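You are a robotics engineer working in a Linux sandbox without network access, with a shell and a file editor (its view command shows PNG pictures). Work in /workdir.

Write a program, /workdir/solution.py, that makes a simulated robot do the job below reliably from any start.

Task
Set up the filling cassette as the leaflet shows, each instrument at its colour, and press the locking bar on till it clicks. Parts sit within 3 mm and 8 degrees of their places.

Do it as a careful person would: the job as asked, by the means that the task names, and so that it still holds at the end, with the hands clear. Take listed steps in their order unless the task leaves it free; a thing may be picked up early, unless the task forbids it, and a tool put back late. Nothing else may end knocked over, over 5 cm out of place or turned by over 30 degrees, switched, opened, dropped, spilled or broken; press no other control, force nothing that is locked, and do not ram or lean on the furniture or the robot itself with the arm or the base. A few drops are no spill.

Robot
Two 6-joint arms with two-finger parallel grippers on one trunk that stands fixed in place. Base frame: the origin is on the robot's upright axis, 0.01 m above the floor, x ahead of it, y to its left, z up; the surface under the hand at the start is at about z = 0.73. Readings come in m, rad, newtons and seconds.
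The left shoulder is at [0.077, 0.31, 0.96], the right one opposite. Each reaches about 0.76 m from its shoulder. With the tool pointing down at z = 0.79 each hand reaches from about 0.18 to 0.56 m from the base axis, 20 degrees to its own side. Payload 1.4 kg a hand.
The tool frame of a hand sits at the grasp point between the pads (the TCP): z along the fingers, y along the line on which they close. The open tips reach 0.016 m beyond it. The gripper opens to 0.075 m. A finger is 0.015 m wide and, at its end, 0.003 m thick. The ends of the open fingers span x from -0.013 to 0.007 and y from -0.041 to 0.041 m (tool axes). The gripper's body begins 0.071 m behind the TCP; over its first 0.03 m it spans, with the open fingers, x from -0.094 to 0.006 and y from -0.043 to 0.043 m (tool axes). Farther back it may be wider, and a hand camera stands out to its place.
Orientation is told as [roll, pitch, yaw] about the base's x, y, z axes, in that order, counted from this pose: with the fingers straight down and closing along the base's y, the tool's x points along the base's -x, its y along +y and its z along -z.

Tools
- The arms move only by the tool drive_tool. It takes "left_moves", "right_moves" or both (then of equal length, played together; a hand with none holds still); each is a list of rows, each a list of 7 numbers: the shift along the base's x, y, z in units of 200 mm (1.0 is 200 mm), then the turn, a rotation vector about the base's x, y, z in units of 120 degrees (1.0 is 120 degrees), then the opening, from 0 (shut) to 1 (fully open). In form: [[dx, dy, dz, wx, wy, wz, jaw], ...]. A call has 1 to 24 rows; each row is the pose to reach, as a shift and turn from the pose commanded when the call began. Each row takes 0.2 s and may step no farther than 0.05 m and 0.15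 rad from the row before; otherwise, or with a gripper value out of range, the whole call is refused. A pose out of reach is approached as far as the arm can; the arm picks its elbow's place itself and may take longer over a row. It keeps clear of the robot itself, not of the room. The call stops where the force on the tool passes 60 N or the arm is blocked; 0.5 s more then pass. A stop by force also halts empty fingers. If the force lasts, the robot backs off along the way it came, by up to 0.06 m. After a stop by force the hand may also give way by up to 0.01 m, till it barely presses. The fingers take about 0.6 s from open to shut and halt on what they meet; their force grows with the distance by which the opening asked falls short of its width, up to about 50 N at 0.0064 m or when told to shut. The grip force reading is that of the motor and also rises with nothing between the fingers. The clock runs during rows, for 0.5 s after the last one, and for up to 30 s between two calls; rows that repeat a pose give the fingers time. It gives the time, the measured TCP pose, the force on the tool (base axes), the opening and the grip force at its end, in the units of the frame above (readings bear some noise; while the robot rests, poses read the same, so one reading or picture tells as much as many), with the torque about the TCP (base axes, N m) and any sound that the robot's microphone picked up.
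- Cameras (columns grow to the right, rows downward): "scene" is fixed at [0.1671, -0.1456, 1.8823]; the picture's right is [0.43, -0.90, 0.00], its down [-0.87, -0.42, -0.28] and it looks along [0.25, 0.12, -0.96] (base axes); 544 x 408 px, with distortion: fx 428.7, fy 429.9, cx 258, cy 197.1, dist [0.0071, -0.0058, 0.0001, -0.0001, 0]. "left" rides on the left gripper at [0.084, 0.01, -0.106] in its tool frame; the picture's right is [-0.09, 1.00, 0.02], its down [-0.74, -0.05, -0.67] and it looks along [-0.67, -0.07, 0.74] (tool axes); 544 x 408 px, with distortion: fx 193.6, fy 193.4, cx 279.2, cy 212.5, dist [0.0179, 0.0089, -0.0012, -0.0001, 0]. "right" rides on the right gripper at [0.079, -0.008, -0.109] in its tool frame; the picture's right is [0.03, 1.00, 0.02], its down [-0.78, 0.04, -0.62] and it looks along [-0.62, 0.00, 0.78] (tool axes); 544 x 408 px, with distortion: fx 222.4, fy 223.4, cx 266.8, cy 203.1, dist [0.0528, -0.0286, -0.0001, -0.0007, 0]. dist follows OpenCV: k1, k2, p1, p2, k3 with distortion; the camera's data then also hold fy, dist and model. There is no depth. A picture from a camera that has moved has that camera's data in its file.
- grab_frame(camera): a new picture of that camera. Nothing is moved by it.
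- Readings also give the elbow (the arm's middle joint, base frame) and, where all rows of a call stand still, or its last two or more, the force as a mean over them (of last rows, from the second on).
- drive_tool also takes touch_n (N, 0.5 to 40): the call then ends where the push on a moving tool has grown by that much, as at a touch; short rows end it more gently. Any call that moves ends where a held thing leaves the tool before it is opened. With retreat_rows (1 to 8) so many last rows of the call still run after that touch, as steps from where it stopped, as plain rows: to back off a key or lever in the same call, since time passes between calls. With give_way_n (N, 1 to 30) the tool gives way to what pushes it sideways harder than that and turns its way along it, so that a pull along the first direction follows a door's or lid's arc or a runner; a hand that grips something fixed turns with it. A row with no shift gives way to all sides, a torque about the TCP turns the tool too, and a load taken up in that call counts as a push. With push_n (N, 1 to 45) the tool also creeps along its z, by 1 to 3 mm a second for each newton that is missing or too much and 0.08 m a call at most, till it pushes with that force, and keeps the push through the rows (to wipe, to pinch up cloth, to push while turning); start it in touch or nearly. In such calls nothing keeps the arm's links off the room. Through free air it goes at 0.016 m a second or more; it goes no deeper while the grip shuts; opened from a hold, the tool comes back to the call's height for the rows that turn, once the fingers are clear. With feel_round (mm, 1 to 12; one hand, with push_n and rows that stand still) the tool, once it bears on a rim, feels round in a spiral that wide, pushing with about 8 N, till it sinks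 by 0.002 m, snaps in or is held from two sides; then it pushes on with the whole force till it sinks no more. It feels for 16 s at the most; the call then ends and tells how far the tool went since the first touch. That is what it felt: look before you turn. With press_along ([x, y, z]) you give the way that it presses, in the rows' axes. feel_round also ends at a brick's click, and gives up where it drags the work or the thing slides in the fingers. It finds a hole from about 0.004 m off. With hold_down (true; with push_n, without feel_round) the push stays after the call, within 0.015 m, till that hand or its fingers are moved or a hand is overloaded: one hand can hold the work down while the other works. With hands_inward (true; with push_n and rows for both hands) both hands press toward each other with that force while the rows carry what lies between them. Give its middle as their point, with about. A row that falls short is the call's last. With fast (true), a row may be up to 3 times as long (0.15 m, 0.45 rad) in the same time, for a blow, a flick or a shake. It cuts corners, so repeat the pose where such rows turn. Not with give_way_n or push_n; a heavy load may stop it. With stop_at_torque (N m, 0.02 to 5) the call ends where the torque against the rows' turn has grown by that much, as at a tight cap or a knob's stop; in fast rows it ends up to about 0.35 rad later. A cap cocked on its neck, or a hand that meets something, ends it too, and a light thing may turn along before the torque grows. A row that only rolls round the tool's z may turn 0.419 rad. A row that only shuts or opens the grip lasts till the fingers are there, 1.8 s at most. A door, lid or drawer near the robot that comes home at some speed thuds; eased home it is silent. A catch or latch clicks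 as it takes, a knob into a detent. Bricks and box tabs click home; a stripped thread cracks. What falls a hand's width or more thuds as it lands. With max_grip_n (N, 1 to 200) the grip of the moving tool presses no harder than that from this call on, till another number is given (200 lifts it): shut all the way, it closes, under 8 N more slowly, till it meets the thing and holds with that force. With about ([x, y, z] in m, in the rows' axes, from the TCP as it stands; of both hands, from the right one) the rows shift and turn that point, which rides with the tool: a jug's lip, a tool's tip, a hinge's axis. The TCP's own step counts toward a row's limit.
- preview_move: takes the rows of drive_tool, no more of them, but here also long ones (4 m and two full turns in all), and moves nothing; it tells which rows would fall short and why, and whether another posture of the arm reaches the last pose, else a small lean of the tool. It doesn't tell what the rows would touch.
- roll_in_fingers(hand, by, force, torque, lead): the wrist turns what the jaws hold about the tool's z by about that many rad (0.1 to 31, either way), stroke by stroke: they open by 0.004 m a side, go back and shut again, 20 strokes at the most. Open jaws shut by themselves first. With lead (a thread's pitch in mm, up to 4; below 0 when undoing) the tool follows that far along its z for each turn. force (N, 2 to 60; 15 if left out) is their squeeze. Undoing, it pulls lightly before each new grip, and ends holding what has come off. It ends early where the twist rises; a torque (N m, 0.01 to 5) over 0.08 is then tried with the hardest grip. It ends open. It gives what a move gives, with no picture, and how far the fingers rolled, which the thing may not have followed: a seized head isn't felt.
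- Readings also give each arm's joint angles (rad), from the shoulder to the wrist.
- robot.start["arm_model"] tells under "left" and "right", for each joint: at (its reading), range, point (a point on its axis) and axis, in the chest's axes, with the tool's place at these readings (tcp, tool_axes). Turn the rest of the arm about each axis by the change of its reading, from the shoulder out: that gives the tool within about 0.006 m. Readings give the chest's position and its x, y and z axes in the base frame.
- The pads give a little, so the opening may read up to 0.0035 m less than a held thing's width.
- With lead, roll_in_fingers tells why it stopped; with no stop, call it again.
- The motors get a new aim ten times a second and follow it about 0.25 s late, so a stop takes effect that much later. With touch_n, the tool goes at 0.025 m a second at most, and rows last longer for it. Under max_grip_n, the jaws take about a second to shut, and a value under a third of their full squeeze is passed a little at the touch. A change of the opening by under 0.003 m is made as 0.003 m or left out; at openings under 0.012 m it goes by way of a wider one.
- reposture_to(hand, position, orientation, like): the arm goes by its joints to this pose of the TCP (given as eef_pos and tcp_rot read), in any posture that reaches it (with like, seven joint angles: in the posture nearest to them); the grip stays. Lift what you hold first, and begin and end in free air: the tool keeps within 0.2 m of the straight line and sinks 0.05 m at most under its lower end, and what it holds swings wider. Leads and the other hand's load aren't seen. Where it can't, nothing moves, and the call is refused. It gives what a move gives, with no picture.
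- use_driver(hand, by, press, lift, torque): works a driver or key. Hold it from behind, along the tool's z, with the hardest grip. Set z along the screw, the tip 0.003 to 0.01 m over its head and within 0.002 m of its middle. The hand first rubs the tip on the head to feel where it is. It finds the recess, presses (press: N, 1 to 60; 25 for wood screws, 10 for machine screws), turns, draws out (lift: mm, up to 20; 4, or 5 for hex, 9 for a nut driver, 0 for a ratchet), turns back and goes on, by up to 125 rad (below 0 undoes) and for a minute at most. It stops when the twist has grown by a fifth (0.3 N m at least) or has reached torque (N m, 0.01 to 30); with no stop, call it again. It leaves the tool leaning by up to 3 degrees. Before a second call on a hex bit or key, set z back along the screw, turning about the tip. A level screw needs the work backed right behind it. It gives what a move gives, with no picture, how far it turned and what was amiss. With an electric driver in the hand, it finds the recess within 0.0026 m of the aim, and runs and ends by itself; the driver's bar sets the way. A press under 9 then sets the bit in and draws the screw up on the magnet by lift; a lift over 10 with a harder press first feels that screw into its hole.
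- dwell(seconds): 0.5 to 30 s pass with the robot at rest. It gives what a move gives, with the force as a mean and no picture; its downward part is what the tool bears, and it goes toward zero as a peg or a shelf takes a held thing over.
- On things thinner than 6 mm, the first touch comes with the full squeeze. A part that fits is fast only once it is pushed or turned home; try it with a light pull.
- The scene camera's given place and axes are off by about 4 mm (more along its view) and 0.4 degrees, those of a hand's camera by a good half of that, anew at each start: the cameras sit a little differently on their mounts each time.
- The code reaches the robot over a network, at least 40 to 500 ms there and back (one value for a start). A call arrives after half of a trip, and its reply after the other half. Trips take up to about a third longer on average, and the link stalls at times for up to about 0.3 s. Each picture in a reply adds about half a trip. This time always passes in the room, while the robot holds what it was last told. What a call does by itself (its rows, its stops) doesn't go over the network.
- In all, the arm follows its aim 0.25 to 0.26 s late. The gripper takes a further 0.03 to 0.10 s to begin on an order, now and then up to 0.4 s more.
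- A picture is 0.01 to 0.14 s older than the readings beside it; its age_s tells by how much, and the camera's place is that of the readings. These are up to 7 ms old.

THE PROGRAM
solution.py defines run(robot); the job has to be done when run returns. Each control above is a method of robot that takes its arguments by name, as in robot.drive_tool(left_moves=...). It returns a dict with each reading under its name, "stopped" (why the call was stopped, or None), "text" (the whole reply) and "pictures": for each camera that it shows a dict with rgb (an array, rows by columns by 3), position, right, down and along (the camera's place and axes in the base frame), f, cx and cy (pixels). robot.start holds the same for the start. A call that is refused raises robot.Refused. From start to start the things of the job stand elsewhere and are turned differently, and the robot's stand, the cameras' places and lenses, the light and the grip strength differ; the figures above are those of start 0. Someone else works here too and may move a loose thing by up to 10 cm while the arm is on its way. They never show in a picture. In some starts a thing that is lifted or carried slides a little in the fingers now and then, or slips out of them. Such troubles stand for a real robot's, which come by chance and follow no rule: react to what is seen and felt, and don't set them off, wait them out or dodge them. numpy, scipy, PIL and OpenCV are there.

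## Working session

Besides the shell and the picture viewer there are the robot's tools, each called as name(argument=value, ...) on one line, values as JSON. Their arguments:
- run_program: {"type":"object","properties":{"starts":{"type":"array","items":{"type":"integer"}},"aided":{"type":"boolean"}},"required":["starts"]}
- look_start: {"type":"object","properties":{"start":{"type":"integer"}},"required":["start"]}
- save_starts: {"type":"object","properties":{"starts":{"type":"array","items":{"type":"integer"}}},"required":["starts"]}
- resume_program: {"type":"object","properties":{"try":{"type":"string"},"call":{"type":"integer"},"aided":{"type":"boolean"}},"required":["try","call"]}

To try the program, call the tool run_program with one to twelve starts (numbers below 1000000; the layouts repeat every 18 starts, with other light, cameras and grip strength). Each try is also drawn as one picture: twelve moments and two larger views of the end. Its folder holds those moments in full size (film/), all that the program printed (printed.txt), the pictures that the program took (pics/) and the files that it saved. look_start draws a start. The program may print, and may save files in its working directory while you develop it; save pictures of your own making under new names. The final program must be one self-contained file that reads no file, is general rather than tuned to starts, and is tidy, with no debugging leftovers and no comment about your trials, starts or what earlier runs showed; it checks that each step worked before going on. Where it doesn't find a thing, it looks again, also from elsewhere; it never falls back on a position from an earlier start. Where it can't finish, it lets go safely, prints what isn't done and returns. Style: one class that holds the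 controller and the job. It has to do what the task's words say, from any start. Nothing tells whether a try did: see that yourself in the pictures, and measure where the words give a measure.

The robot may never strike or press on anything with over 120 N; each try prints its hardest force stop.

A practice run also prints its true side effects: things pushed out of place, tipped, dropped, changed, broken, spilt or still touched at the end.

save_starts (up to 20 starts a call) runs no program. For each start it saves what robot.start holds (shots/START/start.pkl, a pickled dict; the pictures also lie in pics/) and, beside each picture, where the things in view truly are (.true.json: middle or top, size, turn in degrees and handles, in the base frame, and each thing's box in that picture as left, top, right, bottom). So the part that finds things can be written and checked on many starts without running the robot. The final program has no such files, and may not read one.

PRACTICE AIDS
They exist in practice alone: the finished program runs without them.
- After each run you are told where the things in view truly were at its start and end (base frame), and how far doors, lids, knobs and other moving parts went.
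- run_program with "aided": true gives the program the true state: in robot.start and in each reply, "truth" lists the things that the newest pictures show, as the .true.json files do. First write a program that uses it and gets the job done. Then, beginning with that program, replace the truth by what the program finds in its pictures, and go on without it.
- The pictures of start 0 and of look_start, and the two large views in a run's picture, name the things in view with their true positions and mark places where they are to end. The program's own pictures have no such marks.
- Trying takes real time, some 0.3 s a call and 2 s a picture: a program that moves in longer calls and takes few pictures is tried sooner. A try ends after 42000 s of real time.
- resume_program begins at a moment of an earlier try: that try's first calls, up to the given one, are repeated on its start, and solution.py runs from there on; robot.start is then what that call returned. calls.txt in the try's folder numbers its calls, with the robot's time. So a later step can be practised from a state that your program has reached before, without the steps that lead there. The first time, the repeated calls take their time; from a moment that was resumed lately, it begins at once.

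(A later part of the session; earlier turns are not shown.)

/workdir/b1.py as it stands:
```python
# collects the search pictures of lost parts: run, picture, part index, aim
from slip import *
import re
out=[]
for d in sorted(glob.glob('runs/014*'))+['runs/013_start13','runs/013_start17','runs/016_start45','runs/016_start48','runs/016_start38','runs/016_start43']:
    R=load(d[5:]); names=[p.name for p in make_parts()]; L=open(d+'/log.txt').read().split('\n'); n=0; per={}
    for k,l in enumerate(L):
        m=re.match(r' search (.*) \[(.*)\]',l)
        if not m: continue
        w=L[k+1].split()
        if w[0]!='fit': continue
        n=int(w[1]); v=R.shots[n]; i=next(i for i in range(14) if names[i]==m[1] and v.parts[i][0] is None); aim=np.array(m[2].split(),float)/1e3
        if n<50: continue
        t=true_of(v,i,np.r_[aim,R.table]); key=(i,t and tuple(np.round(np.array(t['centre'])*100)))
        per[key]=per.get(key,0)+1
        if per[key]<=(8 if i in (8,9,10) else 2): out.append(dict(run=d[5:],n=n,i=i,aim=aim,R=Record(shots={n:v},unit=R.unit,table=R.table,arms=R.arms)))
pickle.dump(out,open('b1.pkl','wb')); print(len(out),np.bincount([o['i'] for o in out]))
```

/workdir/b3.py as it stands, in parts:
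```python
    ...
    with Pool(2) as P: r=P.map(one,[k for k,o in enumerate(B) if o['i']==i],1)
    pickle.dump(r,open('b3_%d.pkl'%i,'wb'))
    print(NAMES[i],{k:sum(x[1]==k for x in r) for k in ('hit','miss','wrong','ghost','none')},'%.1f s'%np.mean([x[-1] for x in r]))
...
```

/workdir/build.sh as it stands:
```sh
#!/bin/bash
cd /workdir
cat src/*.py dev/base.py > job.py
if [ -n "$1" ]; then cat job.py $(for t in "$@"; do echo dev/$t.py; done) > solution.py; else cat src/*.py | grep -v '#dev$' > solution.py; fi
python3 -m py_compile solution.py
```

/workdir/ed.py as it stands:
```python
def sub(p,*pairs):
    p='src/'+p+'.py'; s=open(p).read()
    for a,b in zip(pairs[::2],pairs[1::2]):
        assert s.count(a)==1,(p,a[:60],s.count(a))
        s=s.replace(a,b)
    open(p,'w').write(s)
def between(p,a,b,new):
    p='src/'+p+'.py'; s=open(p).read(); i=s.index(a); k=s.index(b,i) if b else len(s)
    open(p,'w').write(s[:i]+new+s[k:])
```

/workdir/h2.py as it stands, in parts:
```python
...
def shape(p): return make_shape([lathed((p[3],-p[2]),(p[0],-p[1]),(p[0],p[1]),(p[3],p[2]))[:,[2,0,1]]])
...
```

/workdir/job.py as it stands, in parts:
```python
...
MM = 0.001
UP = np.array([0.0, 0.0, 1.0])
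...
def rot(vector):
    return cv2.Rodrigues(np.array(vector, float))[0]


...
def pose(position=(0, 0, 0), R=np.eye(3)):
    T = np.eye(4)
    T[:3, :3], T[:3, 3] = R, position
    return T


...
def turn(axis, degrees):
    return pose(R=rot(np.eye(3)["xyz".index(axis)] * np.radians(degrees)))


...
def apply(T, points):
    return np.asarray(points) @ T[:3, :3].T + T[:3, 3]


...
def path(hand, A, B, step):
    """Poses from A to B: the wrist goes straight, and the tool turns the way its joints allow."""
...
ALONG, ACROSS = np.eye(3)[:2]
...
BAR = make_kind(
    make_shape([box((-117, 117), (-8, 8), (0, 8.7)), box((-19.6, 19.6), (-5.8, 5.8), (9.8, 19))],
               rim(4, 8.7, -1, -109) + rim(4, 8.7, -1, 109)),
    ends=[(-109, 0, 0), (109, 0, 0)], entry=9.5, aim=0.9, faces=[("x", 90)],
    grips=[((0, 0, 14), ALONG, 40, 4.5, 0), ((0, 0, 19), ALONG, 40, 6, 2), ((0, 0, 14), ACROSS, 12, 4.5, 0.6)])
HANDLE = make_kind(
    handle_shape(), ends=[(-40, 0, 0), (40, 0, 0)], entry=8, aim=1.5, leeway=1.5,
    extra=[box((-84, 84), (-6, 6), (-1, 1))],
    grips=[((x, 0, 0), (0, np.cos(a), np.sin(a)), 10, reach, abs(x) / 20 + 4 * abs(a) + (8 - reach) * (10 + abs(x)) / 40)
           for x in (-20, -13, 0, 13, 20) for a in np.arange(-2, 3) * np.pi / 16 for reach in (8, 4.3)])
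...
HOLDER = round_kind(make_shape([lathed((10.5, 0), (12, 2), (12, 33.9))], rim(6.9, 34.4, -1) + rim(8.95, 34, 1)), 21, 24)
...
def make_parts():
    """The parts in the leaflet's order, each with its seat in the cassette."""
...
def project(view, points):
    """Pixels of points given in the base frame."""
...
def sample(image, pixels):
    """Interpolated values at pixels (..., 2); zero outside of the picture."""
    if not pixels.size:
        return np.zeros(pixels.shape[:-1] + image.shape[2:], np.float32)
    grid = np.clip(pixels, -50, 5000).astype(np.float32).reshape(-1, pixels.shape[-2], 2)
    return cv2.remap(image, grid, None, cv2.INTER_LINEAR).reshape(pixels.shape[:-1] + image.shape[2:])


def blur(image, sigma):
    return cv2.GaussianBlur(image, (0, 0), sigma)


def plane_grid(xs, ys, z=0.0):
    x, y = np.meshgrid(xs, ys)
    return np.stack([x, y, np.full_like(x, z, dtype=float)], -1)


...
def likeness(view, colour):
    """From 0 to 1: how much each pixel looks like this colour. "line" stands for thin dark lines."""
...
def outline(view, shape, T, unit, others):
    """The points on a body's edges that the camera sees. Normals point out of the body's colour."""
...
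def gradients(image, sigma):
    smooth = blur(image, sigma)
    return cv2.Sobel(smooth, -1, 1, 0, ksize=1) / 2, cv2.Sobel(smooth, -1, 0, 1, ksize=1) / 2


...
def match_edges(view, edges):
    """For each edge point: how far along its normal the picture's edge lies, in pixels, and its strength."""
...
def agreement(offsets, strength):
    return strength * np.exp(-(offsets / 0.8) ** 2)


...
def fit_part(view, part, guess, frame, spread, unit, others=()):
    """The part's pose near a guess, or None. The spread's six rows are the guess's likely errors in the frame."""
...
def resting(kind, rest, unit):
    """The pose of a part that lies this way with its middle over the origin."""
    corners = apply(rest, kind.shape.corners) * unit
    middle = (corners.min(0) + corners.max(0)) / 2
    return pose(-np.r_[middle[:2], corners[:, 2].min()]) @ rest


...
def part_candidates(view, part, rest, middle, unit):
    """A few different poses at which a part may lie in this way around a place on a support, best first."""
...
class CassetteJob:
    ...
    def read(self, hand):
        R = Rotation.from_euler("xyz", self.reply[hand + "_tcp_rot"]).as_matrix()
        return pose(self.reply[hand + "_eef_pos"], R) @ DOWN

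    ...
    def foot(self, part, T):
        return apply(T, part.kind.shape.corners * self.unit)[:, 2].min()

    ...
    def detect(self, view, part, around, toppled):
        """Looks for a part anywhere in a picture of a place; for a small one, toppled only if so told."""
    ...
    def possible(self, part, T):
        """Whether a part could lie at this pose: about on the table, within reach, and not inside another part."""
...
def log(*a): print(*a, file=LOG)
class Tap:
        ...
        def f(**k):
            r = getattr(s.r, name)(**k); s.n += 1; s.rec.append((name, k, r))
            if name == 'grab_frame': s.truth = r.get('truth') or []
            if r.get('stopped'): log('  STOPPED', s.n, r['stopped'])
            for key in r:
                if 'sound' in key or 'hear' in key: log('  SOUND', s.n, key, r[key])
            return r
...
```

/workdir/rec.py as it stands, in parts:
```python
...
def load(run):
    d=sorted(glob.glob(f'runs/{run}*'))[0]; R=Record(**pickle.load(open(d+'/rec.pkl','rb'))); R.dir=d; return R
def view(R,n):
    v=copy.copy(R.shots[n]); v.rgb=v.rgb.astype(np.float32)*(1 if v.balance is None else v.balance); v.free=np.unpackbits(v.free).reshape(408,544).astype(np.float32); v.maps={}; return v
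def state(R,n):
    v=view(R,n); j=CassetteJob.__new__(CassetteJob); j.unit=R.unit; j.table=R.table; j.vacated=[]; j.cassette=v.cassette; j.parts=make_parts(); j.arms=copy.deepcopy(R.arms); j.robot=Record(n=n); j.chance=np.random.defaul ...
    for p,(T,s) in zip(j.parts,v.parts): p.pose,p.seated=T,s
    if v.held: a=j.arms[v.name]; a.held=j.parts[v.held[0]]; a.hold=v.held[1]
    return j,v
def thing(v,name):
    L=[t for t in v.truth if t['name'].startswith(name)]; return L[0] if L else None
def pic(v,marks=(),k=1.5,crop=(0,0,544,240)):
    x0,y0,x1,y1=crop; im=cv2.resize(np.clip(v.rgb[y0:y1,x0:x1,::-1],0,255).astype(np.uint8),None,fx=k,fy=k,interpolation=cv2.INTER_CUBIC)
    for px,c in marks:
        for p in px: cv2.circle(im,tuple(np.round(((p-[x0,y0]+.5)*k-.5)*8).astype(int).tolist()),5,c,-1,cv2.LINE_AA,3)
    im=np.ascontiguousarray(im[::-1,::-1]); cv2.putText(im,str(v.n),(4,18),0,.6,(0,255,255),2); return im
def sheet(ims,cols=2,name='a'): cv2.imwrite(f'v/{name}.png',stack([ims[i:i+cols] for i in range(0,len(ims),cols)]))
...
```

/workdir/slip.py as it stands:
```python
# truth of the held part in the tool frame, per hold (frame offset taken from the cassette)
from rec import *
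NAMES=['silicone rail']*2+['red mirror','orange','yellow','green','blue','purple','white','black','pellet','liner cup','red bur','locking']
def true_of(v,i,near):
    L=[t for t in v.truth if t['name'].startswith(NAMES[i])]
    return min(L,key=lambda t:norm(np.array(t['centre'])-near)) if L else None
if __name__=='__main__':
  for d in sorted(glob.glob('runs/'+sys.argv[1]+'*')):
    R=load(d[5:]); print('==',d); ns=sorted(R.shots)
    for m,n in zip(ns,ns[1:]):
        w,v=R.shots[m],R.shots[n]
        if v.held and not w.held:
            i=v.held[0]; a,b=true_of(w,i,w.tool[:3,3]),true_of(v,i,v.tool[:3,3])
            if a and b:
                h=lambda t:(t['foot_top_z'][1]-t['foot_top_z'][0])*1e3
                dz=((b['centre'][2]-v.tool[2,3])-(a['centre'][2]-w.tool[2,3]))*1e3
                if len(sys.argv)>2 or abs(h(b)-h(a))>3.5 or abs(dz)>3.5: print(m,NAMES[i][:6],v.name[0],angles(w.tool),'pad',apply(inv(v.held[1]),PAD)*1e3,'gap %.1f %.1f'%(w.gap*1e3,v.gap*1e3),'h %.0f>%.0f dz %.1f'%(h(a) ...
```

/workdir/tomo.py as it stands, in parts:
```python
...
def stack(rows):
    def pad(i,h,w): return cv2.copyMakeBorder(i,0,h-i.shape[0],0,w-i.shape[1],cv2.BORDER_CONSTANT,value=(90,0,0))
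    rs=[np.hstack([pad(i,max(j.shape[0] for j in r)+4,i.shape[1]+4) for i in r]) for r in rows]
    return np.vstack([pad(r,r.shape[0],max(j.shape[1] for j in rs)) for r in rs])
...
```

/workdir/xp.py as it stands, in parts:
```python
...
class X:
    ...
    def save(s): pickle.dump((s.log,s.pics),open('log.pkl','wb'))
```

```bash
cd /workdir && export OMP_NUM_THREADS=1 OPENBLAS_NUM_THREADS=1; python3 b3.py 8,9 hmwg | cut -c1-110 | sed 's/ghost/G/; s/hit/H/; s/ z-*\.0//; s/ s1\.0//' | paste - - | sed 's/  */ /g'
```

```text
wHe {'hit': 14, 'miss': 20, 'wrong': 3, 'G': 3, 'none': 17} 0.9 s	 49 G 11:51 e.67 t.40 f.85 s.7 h3 d20
 60 G 11:547 e.50 t.12 f.61 h3 d125	 157 G 5:360 e.39 t.16 f.68 s.9 h0 d140
 1 H 1:52 e.63 t.31 f.83 s.9 h7 d8	 17 H 1:2513 e.73 t.39 f.79 h11 d7
 18 H 1:2573 e.74 t.38 f.79 h11 d7	 23 H 1:2612 e.58 t.29 f.74 h15 d7
 50 H 11:53 e.82 t.44 f.77 h13 d11	 63 H 11:556 e.74 t.47 f.84 s.8 h1 d8
 81 H 12:403 e.40 t.28 f.78 s.9 h14 d0	 82 H 12:409 e.46 t.27 f.76 s.8 h5 d5
 83 H 12:411 e.47 t.24 f.72 s.8 h12 d5	 85 H 12:423 e.45 t.27 f.75 s.7 h5 d7
 153 H 5:348 e.52 t.29 f.63 h-3 d4	 158 H 5:364 e.59 t.25 f.66 h-5 d3
 267 H 13:54 e.54 t.27 f.81 h4 d3	 273 H 13:439 e.49 t.23 f.76 h3 d11
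 0 miss 1:50 | -	 19 miss 1:2604 | -
 20 miss 1:2606 | -	 21 miss 1:2608 | -
 22 miss 1:2610 | -	 24 miss 1:2673 | -
 25 miss 1:2675 | -	 26 miss 1:2677 | -
 154 miss 5:354 | -	 155 miss 5:356 | -
 156 miss 5:358 | -	 159 miss 5:385 | -
 160 miss 5:387 | -	 207 miss 8:51 | -
 265 miss 13:50 | -	 266 miss 13:52 | -
 268 miss 13:427 | -	 269 miss 13:429 | -
 271 miss 13:435 | -	 272 miss 13:437 | -
 84 wrong 12:421 e.42 t.28 f.75 s.8 h1 d15 | e.48 t.23 f.69 s.9 z-.0 h12	 208 wrong 8:53 e.58 t.32 f.79 h8 d12 | -
 270 wrong 13:431 e.41 t.18 f.71 h15 d223 | -	black {'H': 4, 'miss': 0, 'wrong': 1, 'G': 25, 'none': 5} 1.0 s
 27 G 1:2827 e.44 t.23 f.56 s.9 h2 d407	 28 G 1:2831 e.41 t.22 f.54 s.8 h6 d340
 29 G 1:2835 e.39 t.21 f.53 s.8 h6 d339	 30 G 1:2839 e.43 t.22 f.55 s.8 h2 d309
 31 G 1:2843 e.44 t.21 f.55 s.8 h2 d308	 32 G 1:2847 e.40 t.22 f.55 s.8 h6 d341
 33 G 1:2851 e.42 t.13 f.29 s.9 h3 d127	 161 G 5:435 e.43 t.24 f.74 h22 d326
 162 G 5:439 e.47 t.24 f.74 h16 d244	 163 G 5:443 e.49 t.22 f.74 h3 d229
 164 G 5:447 e.39 t.25 f.76 h18 d269	 165 G 5:451 e.47 t.24 f.74 h17 d243
 166 G 5:455 e.46 t.23 f.79 h19 d237	 167 G 5:459 e.43 t.24 f.83 h18 d226
 188 G 7:384 e.48 t.25 f.68 h5 d427	 190 G 7:390 e.47 t.28 f.80 h17 d393
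 192 G 7:396 e.52 t.23 f.73 h14 d321	 193 G 7:400 e.54 t.26 f.74 s.9 h3 d310
 194 G 7:404 e.47 t.24 f.68 h2 d430	 195 G 7:408 e.45 t.24 f.67 h3 d427
 223 G 8:543 e.41 t.20 f.68 h4 d382	 225 G 8:549 e.41 t.25 f.82 h18 d354
 226 G 8:553 e.49 t.25 f.76 h18 d350	 228 G 8:559 e.46 t.18 f.66 s.9 h3 d349
 229 G 8:563 e.40 t.21 f.69 h5 d444	 106 H 3:1178 e.61 t.36 f.71 h14 d1
 107 H 3:1350 e.55 t.28 f.65 s.9 h3 d2	 132 H 4:331 e.75 t.43 f.75 h14 d0
 252 H 9:530 e.51 t.25 f.71 h6 d3	 168 wrong 5:463 e.41 t.17 f.72 h1 d208 | -
```

```bash
cd /workdir && cat > b4.py <<'E'
# crops of benchmark cases around the truth (t) or the find (f), with the likeness map below
from slip import *
B=pickle.load(open('b1.pkl','rb')); ims=[]; maps=[]; W=int(os.environ.get('W',70)); K=float(os.environ.get('K',1.4))
for a in sys.argv[1:]:
    k=int(a[1:]); o=B[k]; v=view(o['R'],o['n']); t=true_of(v,o['i'],0); P=make_parts()[o['i']]
    c=np.array(t['centre']) if a[0]=='t' else next(x for x in pickle.load(open('b3_%d.pkl'%o['i'],'rb')) if x[0]==k)[4][:3,3]
    p=project(v,c); x,y=np.clip(p,W,[544-W,408-W]).astype(int); v.n=k; ims.append(pic(v,[([p],(0,0,255))],K,(x-W,y-W,x+W,y+W)))
    v.rgb=np.repeat(likeness(v,P.colour)[...,None]*255,3,2); maps.append(pic(v,[],K,(x-W,y-W,x+W,y+W)))
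n=int(1400/(2*W*K)); sheet(sum([ims[i:i+n]+maps[i:i+n] for i in range(0,len(ims),n)],[]),n)
E
python3 b4.py t0 t19 t21 t154 t159 t265 t268 f27 f161 f163 f190 f193 f226 t107
```

```text
(no output)
```

View /workdir/v/a.png

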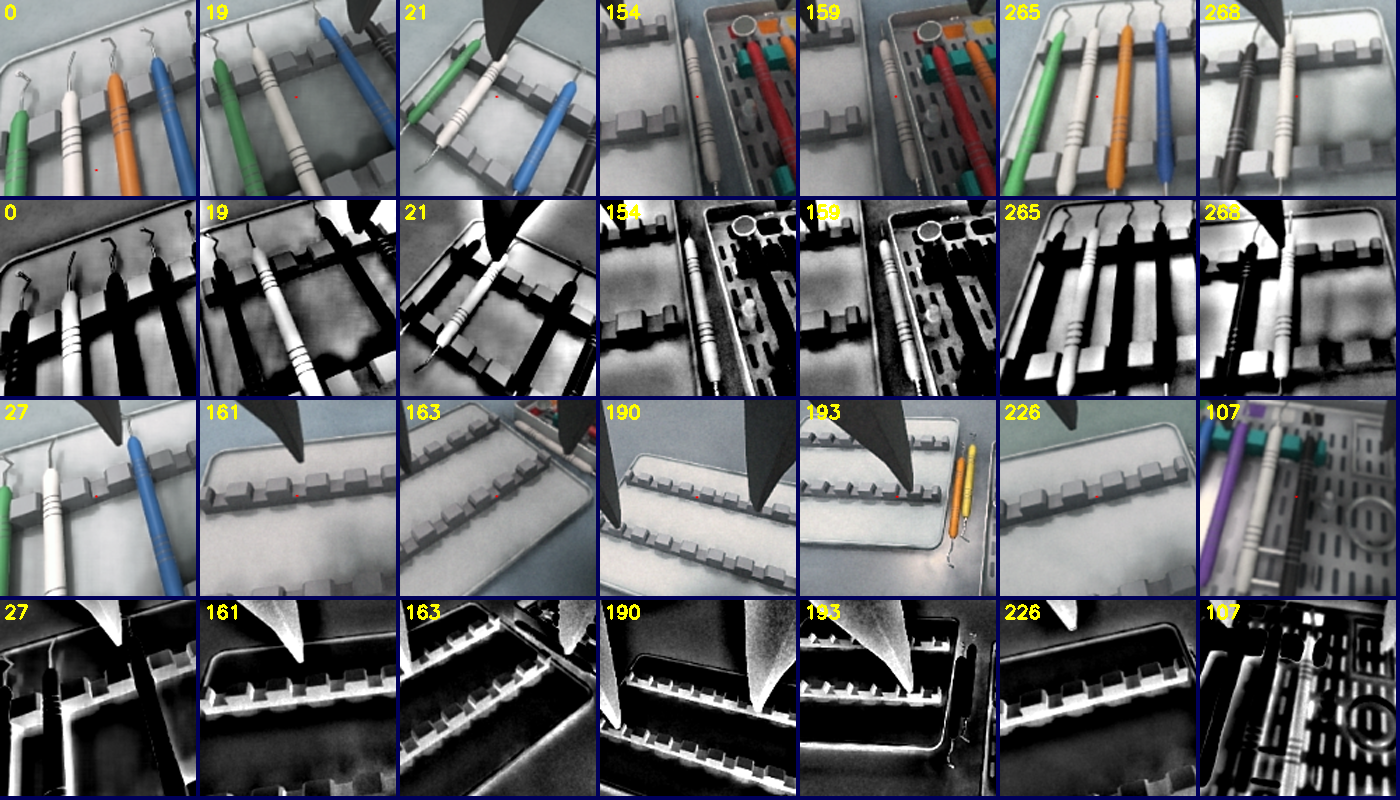

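```bash
cd /workdir && cat > b5.py <<'E'
from slip import *
import job
B=pickle.load(open('b1.pkl','rb'))
def ringed(view, T, unit):
    eye = apply(inv(T), view.camera[:3, 3]) * [0, 1, 1]
    xs = np.arange(18, 34, 0.5)
    lines = [[[rot(ALONG * a) @ eye * 5 / norm(eye) + ALONG * x * side for x in xs] for a in (-0.5, 0, 0.5)] for side in (-1, 1)]
    light = np.log(sample(view.rgb.mean(-1), project(view, apply(T, np.array(lines) * unit))) + 25).mean(1)
    power = abs(np.fft.rfft(light)) ** 2
    return (power[:, 4] / (power[:, 2:].sum(1) + 0.02))
np.set_printoptions(precision=2,suppress=True,linewidth=200)
for i in (8,9):
    r=pickle.load(open('b3_%d.pkl'%i,'rb'))
    for kind in ('hit','ghost','wrong'):
        print(i,kind,*['%d:%.0f,%.0f'%(x[0],*ringed(view(B[x[0]]['R'],B[x[0]]['n']),x[4],B[x[0]]['R'].unit)*10) for x in r if x[1]==kind])
for k in (0,19,21,154,265,268):
    o=B[k]; j,v=state(o['R'],o['n']); p=j.parts[8]; t=true_of(v,8,0); fits=[]; job.log_fit=lambda v,p,g,f: fits.append(f)
    j.detect(v,p,o['aim'],True); f=max(fits,key=merit); print(k,(f.pose[:3,3]-t['centre'])*1e3,'%.2f %.2f %.2f'%(f.edge,f.tint,f.share),j.possible(p,f.pose),(j.foot(p,f.pose)-j.table)*1e3, (v.cassette[:3,3]-thing(v,'filling')['centre'])*1e3 if thing(v,'filling') else '')
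E
python3 b5.py
```

```text
8 hit 1:7,5 17:8,9 18:8,9 23:9,8 50:7,9 63:8,5 81:1,4 82:4,7 83:6,7 85:5,3 153:3,9 158:9,8 267:5,1 273:1,1
8 ghost 49:9,3 60:0,0 157:1,1
8 wrong 84:8,2 208:9,5 270:0,0
9 hit 106:10,9 107:9,1 132:9,10 252:9,1
9 ghost 27:1,1 28:3,2 29:1,1 30:2,1 31:1,2 32:1,1 33:0,0 161:3,3 162:2,3 163:2,1 164:3,1 165:2,2 166:3,0 167:1,2 188:1,2 190:1,1 192:1,1 193:1,0 194:2,3 195:1,2 223:2,2 225:2,2 226:2,2 228:1,1 229:3,2
9 wrong 168:2,1
0 [ 203.5  -234.67    0.79] 0.25 0.05 0.79 True 13.842896129216186 [ -3.74   9.76 -12.27]
19 [  82.72 -125.59    0.12] 0.24 0.05 0.98 True 16.37415910977802 [-4.61  7.78 -9.53]
21 [ 76.79  35.57 -11.18] 0.22 0.17 0.30 True 1.6923007026745651 [-4.61  7.78 -9.53]
154 [119.81  46.57  14.51] 0.21 0.03 0.75 True 7.212581393556627 [ -3.19  -2.73 -13.65]
265 [ 14.84 -86.69   0.73] 0.29 0.15 1.00 True 16.903072953958652 [  6.56   7.02 -12.2 ]
268 [ 156.35 -219.07  -13.07] 0.11 0.03 0.45 True 0.18413830613717153 [  6.57   6.4  -12.42]
```

```bash
cd /workdir && sed -i "s/if n<50: continue/if n<50 and i!=2 and i!=8 and i!=9 and i!=0: continue\n        if n<50: out+=[dict(run=d[5:],n=n,i=x,aim=aim,first=1,R=Record(shots={n:v},unit=R.unit,table=R.table,arms=R.arms)) for x in {2:(8,9),0:(10,12)}.get(i,(i,))]; continue/; s#'runs/016_start45','runs/016_start48','runs/016_start38','runs/016_start43'\]#]+sorted(glob.glob('runs/016*'))#" b1.py && python3 b1.py && cat > b6.py <<'E'
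# reference poses (in the program's frame) for the benchmark, from the truth and a wide refit
from slip import *
from multiprocessing import Pool
B=pickle.load(open('b1.pkl','rb')); cv2.setNumThreads(1)
def one(k):
    o=B[k]; j,v=state(o['R'],o['n']); p=j.parts[o['i']]; t=true_of(v,o['i'],np.r_[o['aim'],.75])
    if not t or o['i']<2: return None
    x,y=project(v,np.array(t['centre'])).astype(int)
    if not(10<x<535 and 10<y<395): return None
    fits=[]; mid=(p.kind.shape.corners.max(0)+p.kind.shape.corners.min(0))/2*j.unit; j.screens=lambda part:[]
    if p.kind is HANDLE: Rs=[turn('z',t['yaw']+90)]
    elif t['tilt']<30: Rs=[turn('z',t['yaw'])]
    elif t['tilt']>150: Rs=[turn('z',t['yaw'])@turn('x',180)]
    else: Rs=[turn('z',a)@r for a in (range(0,360,30) if p.kind is not BAR else (t['yaw'],t['yaw']+180)) for r in p.kind.rests[1:] if r[2,2]>-.5]
    for Rm in Rs:
        g=pose(t['centre'])@Rm@pose(-mid); f=fit_part(v,p,g,pose(t['centre']),np.diag([.007,.007,.003,.03,.03,.05 if p.kind.long else .2]),j.unit)
        if f: fits.append(f)
    f=max(fits,key=lambda f:f.edge+f.tint*(p.kind is not HOLDER)) if fits else None
    return f and f.edge>.4 and f.share>.5 and (f.pose,f.edge,f.tint,f.fill) or None
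with Pool(2) as P: ref=P.map(one,range(len(B)),4)
for o,r in zip(B,ref): o['ref']=r
pickle.dump(B,open('b1.pkl','wb')); print(np.bincount([o['i'] for o in B if o['ref']]))
E
export OMP_NUM_THREADS=1 OPENBLAS_NUM_THREADS=1; python3 b6.py; cat > b7.py <<'E'
# rank of the true pose among the candidates
from slip import *
import job
from multiprocessing import Pool
B=pickle.load(open('b1.pkl','rb')); cv2.setNumThreads(1)
if os.path.exists('try.py'): exec(open('try.py').read(),job.__dict__)
def one(k):
    o=B[k]; j,v=state(o['R'],o['n']); p=j.parts[o['i']]; T0=o['ref'][0]; best=99
    for rest in p.kind.rests:
        if p.kind is not HANDLE and abs(rest[2,2]-T0[2,2])>.5: continue
        for support in (16,3) if p.kind is HANDLE else (5,):
            for r,T in enumerate(job.part_candidates(v,p,rest,np.r_[o['aim'],j.table+support*j.unit],j.unit)):
                mid=p.kind.shape.corners.mean(0)*j.unit; a,b,e=apply(T,mid),apply(T0,mid),v.camera[:3,3]; a=e+(a-e)*(b-e)[2]/(a-e)[2]; d=abs((a-b)@T0[:3,:3])
                ax=2 if len(p.turns)>2 else 0
                if (d<([.02,.006,.006] if p.kind.long else .009)).all() and abs(T[:3,ax]@T0[:3,ax])>.88: best=min(best,r)
    return best
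for i in map(int,sys.argv[1].split(',')):
    ks=[k for k,o in enumerate(B) if o['i']==i and o['ref'] and abs(o['ref'][0][:2,3]-o['aim']).max()<.14]; t0=time.time()
    with Pool(2) as P: r=np.array(P.map(one,ks,2))
    print(NAMES[i],len(ks),'ranks',np.bincount(np.minimum(r,12)),'missed',[k for k,x in zip(ks,r) if x>98][:14],'%.1f s'%((time.time()-t0)*2/len(ks)))
E
python3 b7.py 2,6,7,8,9,10,11,12,13
```

```text
413 [ 11   4   8   7  11   9  12  10 102  62  87  21  48  21]
[ 0  0  5  7  9  5  8  3 79 37 33  8 45 16]
red mirror 5 ranks [5] missed [] 0.3 s
blue 8 ranks [8] missed [] 0.3 s
purple 3 ranks [3] missed [] 0.4 s
white 73 ranks [ 8  6  8  9  0  0  0  0  0  0  0  0 42] missed [2, 4, 24, 25, 26, 27, 29, 30, 31, 56, 58, 59, 181, 182] 0.3 s
black 31 ranks [29  1  0  0  0  0  0  0  0  0  0  0  1] missed [195] 0.3 s
pellet 28 ranks [11  8  3  2  0  1  0  0  0  0  0  0  3] missed [43, 234, 271] 1.0 s
liner cup 6 ranks [3 0 0 0 0 0 0 0 0 0 0 0 3] missed [109, 110, 405] 0.1 s
red bur 45 ranks [26  3  1  0  0  0  0  0  0  0  0  0 15] missed [1, 49, 55, 85, 137, 146, 172, 211, 322, 331, 350, 356, 363, 367] 0.1 s
locking 13 ranks [7 0 0 2 0 0 0 0 0 0 0 0 4] missed [206, 207, 208, 209] 0.2 s
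```

```bash
cd /workdir && cat > try.py <<'E'
WE,WR,WS=[float(x) for x in os.environ.get('WW','1 1 .8').split()]
def colour_peaks(view, part, lying, middle, unit):
    """Scored poses around a place on a support at which colour and edges have about the part's form."""
    cell, corners = 0.001, apply(lying, part.kind.shape.corners * unit)
    length, width = (2 * corners.max(0)[:2] / cell).astype(int)
    grid = plane_grid(*[np.arange(-220, 221) * cell] * 2, 0.55 * corners[:, 2].max())
    pixels = project(view, grid + middle)
    layers = sample(np.stack([likeness(view, part.colour) * view.free, np.log(view.rgb.mean(-1) + 25)], -1), pixels)
    def pair(image, distance, axis): return np.array([np.roll(image, side * distance, axis) for side in (-1, 1)])
    for yaw in range(0, 180, 3 if part.kind.long else 30):
        colour, light = cv2.split(cv2.warpAffine(layers, cv2.getRotationMatrix2D((220, 220), yaw, 1), (441, 441)))
        score = cv2.blur(colour, (length, width - 2)) - WS * pair(cv2.blur(colour, (length, 3)), width // 2 + 3, 0).max(0)
        if part.kind is HANDLE:
            crosswise, lengthwise = np.tanh(abs(np.array(gradients(light, 0.5))) * 25)
            score += WE * pair(cv2.blur(lengthwise - crosswise, (length, 3)), width // 2, 0).min(0)
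            rings = cv2.blur(crosswise, (15, 5))
            score += WR * (pair(rings, round(26 * unit / cell), 1).min(0) - cv2.blur(crosswise, (31, 5)))
        for v, u in np.argwhere((score == cv2.dilate(score, np.ones((15, 15)))) & (score > max(0.13, score.max() * .7))):
            yield score[v, u], pose(middle) @ turn("z", yaw) @ pose(grid[v, u] * [1, 1, 0]) @ lying
E
export OMP_NUM_THREADS=1 OPENBLAS_NUM_THREADS=1; for w in "0 0 .8" "1 0 .5" "1 1 .5" "1 2 .3" "2 2 .3"; do echo $w; WW="$w" python3 b7.py 8,9; done
```

```text
0 0 .8
white 73 ranks [63  4  0  1  0  0  0  0  0  0  0  0  5] missed [186, 187, 242, 315, 375] 0.6 s
black 31 ranks [28  2  0  0  0  0  0  0  0  0  0  0  1] missed [195] 0.6 s
1 0 .5
white 73 ranks [68  2  3] missed [] 0.6 s
black 31 ranks [21  7  0  0  0  0  0  0  0  0  0  0  3] missed [126, 195, 402] 0.6 s
1 1 .5
white 73 ranks [72  0  0  0  0  0  0  0  0  0  0  0  1] missed [375] 0.6 s
black 31 ranks [31] missed [] 0.6 s
1 2 .3
white 73 ranks [57  2  2  4  0  0  0  0  0  0  0  0  8] missed [309, 311, 313, 318, 319, 320, 345, 375] 0.5 s
black 31 ranks [29  2] missed [] 0.5 s
2 2 .3
white 73 ranks [69  3  0  0  0  0  0  0  0  0  0  0  1] missed [375] 0.5 s
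black 31 ranks [31] missed [] 0.5 s
```

```bash
cd /workdir && rm try.py && python3 - <<'E'
from ed import *
between('2b_parts','def colour_peaks','def edge_peaks','''def either_side(image, distance, axis):
    return np.array([np.roll(image, side * distance, axis) for side in (-1, 1)])


def colour_peaks(view, part, lying, middle, unit):
    """Scored poses around a place on a support at which the part's colour has about the part's form."""
    corners = apply(lying, part.kind.shape.corners * unit)
    length, width = (2 * corners.max(0)[:2] / MM).astype(int)
    grid = plane_grid(*[np.arange(-220, 221) * MM] * 2)
    layers = sample(np.stack([likeness(view, part.colour) * view.free, np.log(view.rgb.mean(-1) + 25)], -1),
                    project(view, grid + middle + UP * 0.55 * corners[:, 2].max()))
    for yaw in range(0, 180, 3 if part.kind.long else 30):
        colour, light = cv2.split(cv2.warpAffine(layers, cv2.getRotationMatrix2D((220, 220), yaw, 1), (441, 441)))
        beside = either_side(cv2.blur(colour, (length, 3)), width // 2 + 3, 0).max(0)
        score = cv2.blur(colour, (length, width - 2)) - 0.5 * beside
        if part.kind is HANDLE:
            rings, flanks = np.tanh(25 * np.abs(gradients(light, 0.5)))
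            score += either_side(cv2.blur(flanks - rings, (length, 3)), width // 2, 0).min(0)
            score += either_side(cv2.blur(rings, (15, 5)), length // 4, 1).min(0) - cv2.blur(rings, (31, 5))
        peaks = (score == cv2.dilate(score, np.ones((15, 15)))) & (score > max(0.15, 0.7 * score.max()))
        for v, u in np.argwhere(peaks):
            yield score[v, u], pose(middle) @ turn("z", yaw) @ pose(grid[v, u]) @ lying


''')
between('2b_parts','def part_candidates','def mirror_lead','''def part_candidates(view, part, rest, middle, unit):
    """A few different poses at which a part may lie in this way around a place on a support, best first."""
    lying, kept, axis = resting(part.kind, rest, unit), [], 2 if len(part.turns) > 2 else 1
    reach = abs(part.kind.shape.corners).max(0) * unit * 0.5 + 0.008
    peaks = (edge_peaks if part.kind is HOLDER else colour_peaks)(view, part, lying, middle, unit)
    for _, T in sorted(peaks, key=lambda peak: -peak[0]):
        twins = [other for other in kept if (abs((inv(other) @ T)[:3, 3]) < reach).all()
                 and (part.kind.long or abs(other[:3, axis] @ T[:3, axis]) > 0.9)]
        if not twins and len(kept) < (4 if part.kind.long else 7):
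            kept.append(T)
    return kept if abs(rest[2, 2]) > 0.9 else kept + [T @ inv(lying) @ turn("z", 180) @ lying for T in kept]


def ringed(view, T, unit):
    """From 0 to 1: how plainly a row of rings shows on an instrument's handle."""
    eye = apply(inv(T), view.camera[:3, 3]) * [0, 1, 1]
    lines = [[rot(ALONG * angle) @ eye * 5 / norm(eye) + np.outer(np.arange(18, 34, 0.5), side * ALONG)
              for angle in (-0.5, 0, 0.5)] for side in (-1, 1)]
    light = np.log(sample(view.rgb.mean(-1), project(view, apply(T, np.array(lines) * unit))) + 25).mean(1)
    power = abs(np.fft.rfft(light)) ** 2
    return (power[:, 4] / (power[:, 2:].sum(1) + 0.02)).max()


''')
E
./build.sh full; export OMP_NUM_THREADS=1 OPENBLAS_NUM_THREADS=1; python3 b7.py 2,3,4,5,6,7,8,9,10,11,12,13; python3 b3.py 10 mwg | cut -c1-100
```

```text
red mirror 5 ranks [5] missed [] 0.7 s
orange 6 ranks [6] missed [] 0.7 s
yellow 9 ranks [9] missed [] 0.6 s
green 4 ranks [4] missed [] 0.6 s
blue 8 ranks [8] missed [] 0.5 s
purple 3 ranks [1 2] missed [] 0.8 s
white 73 ranks [72  0  0  0  0  0  0  0  0  0  0  0  1] missed [375] 0.5 s
black 31 ranks [31] missed [] 0.6 s
pellet 28 ranks [11  8  3  2  0  1  2  0  0  0  0  0  1] missed [271] 0.9 s
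liner cup 6 ranks [3 0 0 0 0 0 0 0 0 0 0 0 3] missed [109, 110, 405] 0.1 s
red bur 45 ranks [17  2  0  6  3  2  3  0  0  0  0  0 12] missed [85, 112, 172, 211, 239, 308, 322, 331, 356, 363, 372, 400] 0.1 s
locking 13 ranks [11  0  0  0  0  0  0  0  0  0  0  0  2] missed [208, 209] 0.2 s
pellet {'hit': 25, 'miss': 14, 'wrong': 5, 'ghost': 13, 'none': 30} 5.9 s
  43 ghost 1:2883 e.32 t.17 f.93 s1.0 z1.0 h4 d318
  44 ghost 1:2889 e.56 t.16 f.96 s.8 z-.0 h9 d316
  45 ghost 1:2891 e.38 t.12 f.88 s1.0 z1.0 h5 d340
  46 ghost 1:2895 e.38 t.08 f.86 s1.0 z1.0 h6 d339
  54 ghost 11:36 e.64 t.18 f.86 s1.0 z1.0 h6 d13
  210 ghost 7:36 e.54 t.17 f.88 s.6 z1.0 h5 d16
  296 ghost 9:581 e.39 t.09 f.89 s1.0 z1.0 h4 d288
  297 ghost 9:583 e.36 t.17 f.91 s1.0 z1.0 h3 d291
  298 ghost 9:591 e.44 t.17 f.92 s1.0 z1.0 h4 d283
  299 ghost 9:599 e.36 t.17 f.93 s1.0 z1.0 h4 d292
  300 ghost 9:618 e.47 t.15 f.91 s1.0 z1.0 h4 d304
  301 ghost 9:626 e.44 t.15 f.90 s1.0 z1.0 h4 d309
  366 ghost 43:36 e.52 t.21 f.93 s.6 z1.0 h5 d15
  0 miss 1:37  | e.62 t.23 f.91 s.5 z1.0 h7
  127 miss 3:1439  | e.47 t.08 f.88 s1.0 z-1.0 h11
  128 miss 3:1441  | e.50 t.07 f.88 s1.0 z-1.0 h18
  129 miss 3:1443  | e.44 t-.06 f.74 s1.0 z-1.0 h10
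  131 miss 3:1447  | -
  133 miss 3:1451  | -
  171 miss 5:36  | -
  269 miss 8:624  | -
  270 miss 8:626  | -
  271 miss 8:628  | -
  272 miss 8:630  | e.50 t.06 f.86 s.9 z-.0 h5
  273 miss 8:632  | -
  326 miss 17:388  | e.30 t-.06 f.71 s1.0 z1.0 h11
  355 miss 41:36  | e.35 t-.00 f.80 s.7 z-.1 h2
  321 wrong 17:36 e.67 t.07 f.87 s.5 z-1.0 h4 d17 | -
  328 wrong 17:392 e.36 t.12 f.88 s1.0 z1.0 h12 d81 | e.56 t.04 f.84 s1.0 z-.0 h5
  329 wrong 17:398 e.55 t.13 f.83 s.7 z.0 h6 d14 | e.58 t.05 f.85 s.6 z.0 h4
  330 wrong 38:36 e.54 t.12 f.90 s.6 z1.0 h6 d18 | -
  395 wrong 47:37 e.48 t.12 f.85 s1.0 z1.0 h5 d12 | -
```

```bash
cd /workdir && python3 - <<'E'
from ed import *
sub('2b_parts','''def colour_peaks(view, part, lying, middle, unit):
    """Scored poses around a place on a support at which the part's colour has about the part's form."""
''','''def blob_peaks(view, part, lying, middle, unit):
    """Scored poses around a place on a support at which a small part's colour shows."""
    grid = plane_grid(*[np.arange(-110, 111) * 0.002] * 2) + middle
    colour = sample(likeness(view, part.colour) * view.free, project(view, grid + UP * 14 * unit))
    score = blur(colour, 5) - blur(colour, 15)
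    for v, u in np.argwhere((score == cv2.dilate(score, np.ones((9, 9)))) & (score > max(0.1, score.max() / 2))):
        for yaw in range(0, 180, 30):
            yield score[v, u], pose(grid[v, u]) @ turn("z", yaw) @ lying


def stripe_peaks(view, part, lying, middle, unit):
    """The same for a long part. An instrument also shows by its flanks and its two rows of rings."""
''','3 if part.kind.long else 30):','3):',
'(edge_peaks if part.kind is HOLDER else colour_peaks)(view, part, lying, middle, unit)\n    for _, T in sorted(peaks,','edge_peaks if part.kind is HOLDER else stripe_peaks if part.kind.long else blob_peaks\n    for _, T in sorted(peaks(view, part, lying, middle, unit),','else 7)','else 9)')
E
./build.sh full; export OMP_NUM_THREADS=1 OPENBLAS_NUM_THREADS=1; python3 b7.py 11,12; cat > b8.py <<'E'
from slip import *
B=pickle.load(open('b1.pkl','rb')); ims=[]; W=int(os.environ.get('W',40)); K=float(os.environ.get('K',2.5))
for a in sys.argv[1:]:
    k=int(a[1:]); o=B[k]; v=view(o['R'],o['n']); P=make_parts()[o['i']]; u=o['R'].unit
    T=o['ref'][0] if a[0]=='r' else next(x for x in pickle.load(open('b3_%d.pkl'%o['i'],'rb')) if x[0]==k)[4]
    p=project(v,apply(T,P.kind.shape.corners.mean(0)*u)); x,y=np.clip(p,W,[544-W,408-W]).astype(int); v.n=a; ims.append(pic(v,[(outline(v,P.kind.shape,T,u,()).pixels[::2],(0,0,255))],K,(x-W,y-W,x+W,y+W)))
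sheet(ims,int(1400/(2*W*K)))
E
python3 b8.py f43 f44 f45 f296 f298 f300 f328 r127 r128 r131 r269 r272 r328 r109
```

```text
liner cup 6 ranks [2 1 0 0 0 0 0 0 0 0 0 0 3] missed [109, 110, 405] 0.0 s
red bur 45 ranks [17  6  3  4  2  1  0  0  0  0  0  0 12] missed [1, 55, 85, 172, 211, 239, 308, 322, 356, 367, 372, 400] 0.0 sTraceback (most recent call last):
  File "/workdir/b8.py", line 5, in <module>
    T=o['ref'][0] if a[0]=='r' else next(x for x in pickle.load(open('b3_%d.pkl'%o['i'],'rb')) if x[0]==k)[4]
      ~~~~~~~~^^^
TypeError: 'NoneType' object is not subscriptable
```

View /workdir/v/a.png

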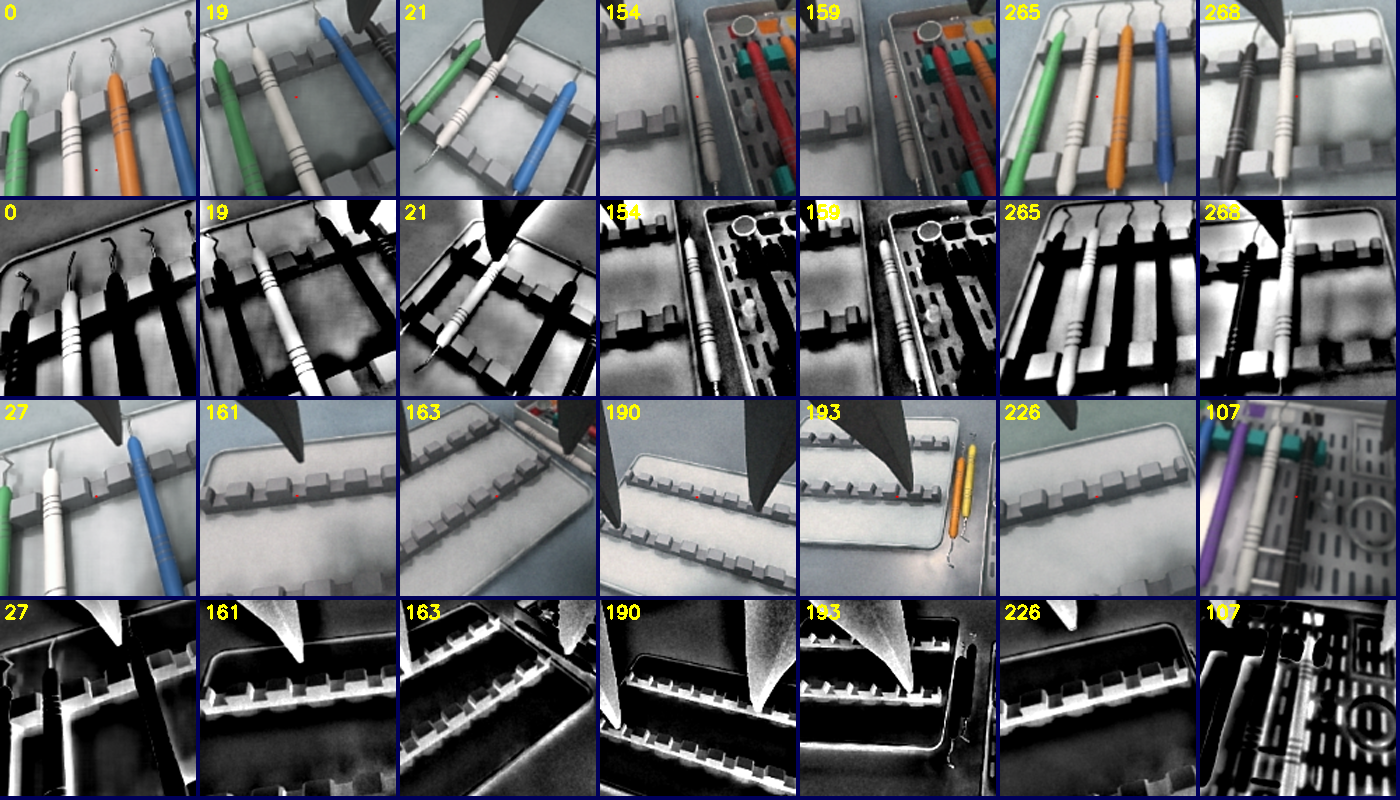

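```bash
cd /workdir && sed -i "s/^    T=o\['ref'\]/    if a[0]=='r' and not o['ref']: continue\n    T=o['ref']/" b8.py && python3 b8.py f43 f44 f45 f296 f298 f300 f328 r127 r128 r131 r269 r272 r328 r109 r405 r1 r55 r85 r172 r211 r239 r308
```

```text
(no output)
```

View /workdir/v/a.png

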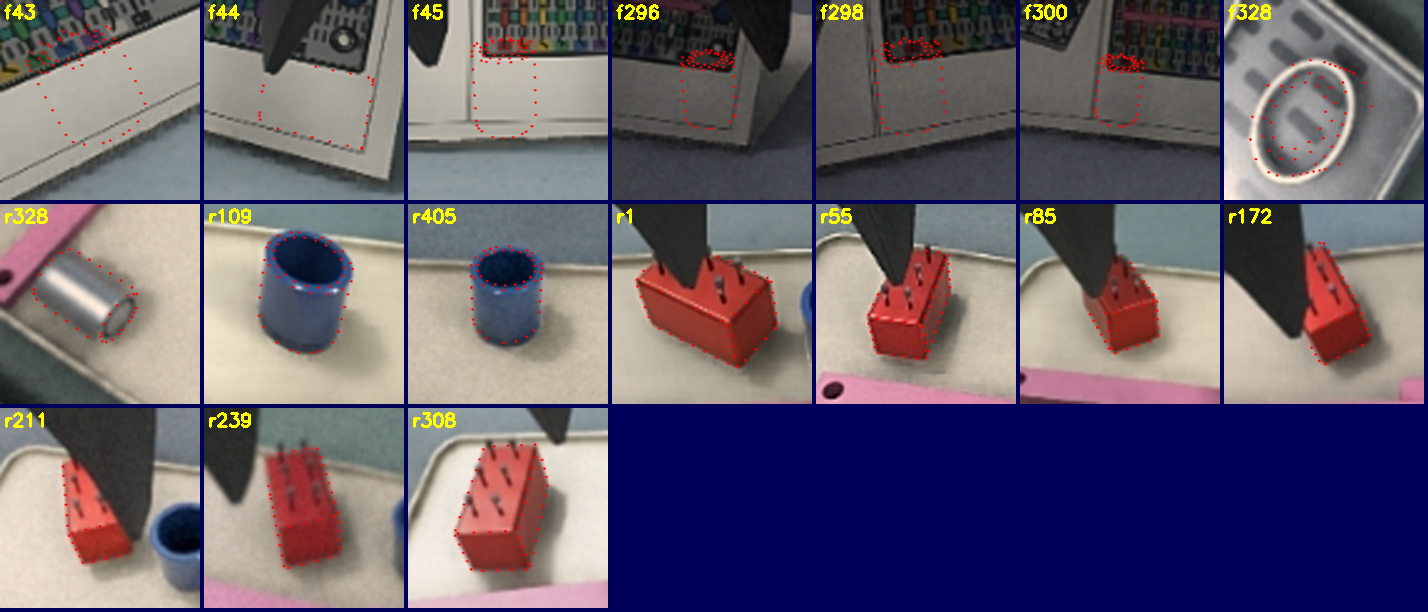

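```bash
cd /workdir && cat > b9.py <<'E'
from slip import *
from multiprocessing import Pool
import job
cv2.setNumThreads(1)
B=pickle.load(open('b1.pkl','rb'))
def one(k):
    o=B[k]; j,v=state(o['R'],o['n']); p=j.parts[10]; t=true_of(v,10,0); fits=[]; out=[]
    job.log_fit=lambda v,p,g,f: fits.append(f)
    j.detect(v,p,o['aim'],True)
    for f in fits:
        if not f or f.edge<.27 or f.share<.5 or not j.possible(p,f.pose): continue
        T=f.pose; eye=apply(inv(T),v.camera[:3,3]); a=np.arctan2(eye[1],eye[0])+np.arcsin(np.linspace(-.8,.8,13))
        pts=np.array([[(12*np.cos(b),12*np.sin(b),z) for b in a] for z in np.linspace(7,29,8)])*j.unit; px=project(v,apply(T,pts))
        rgb=sample(v.rgb,px); L=np.log(rgb.mean(-1)+25); prof=np.median(L,0); sat=np.median((rgb.max(-1)-rgb.min(-1))/(rgb.max(-1)+12))
        e=f.edges; ag=agreement(*match_edges(v,e)); sec=np.array([np.average(ag,weights=e.weights*~e.drawn*np.maximum(e.normals@[np.cos(b),np.sin(b)],0)**4+1e-9) for b in np.arange(8)*np.pi/4])
        d=norm((apply(T,UP*17*j.unit)-t['centre'])[:2])*1e3 if t else 999
        out.append((k,d,f.edge,f.tint,f.fill,f.share,T[2,2],np.median(abs(np.diff(prof))),np.mean(abs(L-prof)),sat,sec.min(),np.sort(sec)[:4].mean(),abs(np.cos(np.radians(t['tilt']))-T[2,2]) if t else 9,np.average(ag,weights=e.weights*e.drawn+1e-9),j.foot(p,T)-j.table))
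    return out
with Pool(2) as P: r=sum(P.map(one,[k for k,o in enumerate(B) if o['i']==10],1),[])
np.save('b9.npy',np.array(r))
E
export OMP_NUM_THREADS=1 OPENBLAS_NUM_THREADS=1; python3 b9.py; cat > b10.py <<'E'
import numpy as np
np.set_printoptions(precision=2,suppress=True,linewidth=220)
A=np.load('b9.npy'); k,d,e,t,f,sh,z,shade,res,sat,mn,low,dz,ring,foot=A.T
def show(name,s):
    T=np.array([s[(k==c)&(d<20)].max() for c in np.unique(k[d<20])]); G=np.array([s[(k==c)&(d>30)].max() for c in np.unique(k[d>30])])
    ori=np.mean([dz[m][s[m].argmax()]<.5 for c in np.unique(k[d<20]) for m in [(k==c)&(d<20)]])
    print(name,'ori %.2f'%ori,'\n  true',np.sort(T)[:16],'\n  ghost',np.sort(G)[::-1][:12])
show('old',e+t+np.where(z>.9,.1,-.1))
show('e',e); show('low',low)
show('e+t+shade',e+t+np.minimum(shade,.03)*8)
show('e+t+low',e+t+low)
show('e+t+low+shade',e+t+low+np.minimum(shade,.02)*15)
show('e+t+low+shade-res',e+t+low+np.minimum(shade,.02)*15-4*res-2*np.maximum(sat-.15,0))
show('e+t+shade-res',e+t+np.minimum(shade,.02)*12-3*res-2*np.maximum(sat-.15,0))
E
python3 b10.py
```

```text
old ori 0.75 
  true [0.21 0.31 0.31 0.31 0.34 0.37 0.42 0.45 0.45 0.48 0.51 0.51 0.54 0.56 0.62 0.63] 
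  ghost [0.83 0.81 0.73 0.72 0.72 0.72 0.69 0.68 0.68 0.67 0.66 0.64]
e ori 0.67 
  true [0.29 0.3  0.3  0.32 0.32 0.32 0.41 0.44 0.44 0.47 0.49 0.5  0.51 0.52 0.55 0.59] 
  ghost [0.73 0.72 0.7  0.67 0.67 0.66 0.66 0.66 0.66 0.66 0.66 0.65]
low ori 0.50 
  true [0.1  0.12 0.14 0.21 0.22 0.24 0.25 0.26 0.3  0.3  0.31 0.32 0.37 0.39 0.4  0.41] 
  ghost [0.68 0.65 0.64 0.61 0.6  0.6  0.59 0.59 0.59 0.59 0.58 0.58]
e+t+shade ori 0.72 
  true [0.48 0.5  0.52 0.52 0.55 0.56 0.57 0.58 0.61 0.64 0.7  0.75 0.76 0.79 0.81 0.82] 
  ghost [0.97 0.93 0.92 0.91 0.91 0.9  0.9  0.88 0.88 0.88 0.87 0.86]
e+t+low ori 0.72 
  true [0.45 0.47 0.48 0.49 0.62 0.63 0.67 0.72 0.81 0.85 0.9  0.93 0.95 1.02 1.04 1.04] 
  ghost [1.35 1.34 1.33 1.33 1.27 1.22 1.21 1.2  1.19 1.16 1.16 1.16]
e+t+low+shade ori 0.72 
  true [0.75 0.75 0.77 0.79 0.79 0.82 0.88 0.93 0.97 0.99 1.14 1.15 1.23 1.25 1.26 1.29] 
  ghost [1.64 1.63 1.63 1.63 1.57 1.52 1.51 1.5  1.49 1.46 1.46 1.42]
e+t+low+shade-res ori 0.72 
  true [0.28 0.35 0.4  0.42 0.59 0.62 0.7  0.74 0.81 0.82 1.01 1.05 1.06 1.1  1.12 1.14] 
  ghost [1.56 1.49 1.4  1.39 1.33 1.31 1.27 1.27 1.24 1.22 1.2  1.2 ]
e+t+shade-res ori 0.75 
  true [0.19 0.24 0.25 0.27 0.42 0.46 0.46 0.47 0.5  0.57 0.59 0.6  0.72 0.73 0.76 0.76] 
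  ghost [0.91 0.87 0.83 0.83 0.82 0.81 0.81 0.8  0.75 0.73 0.71 0.71]
```

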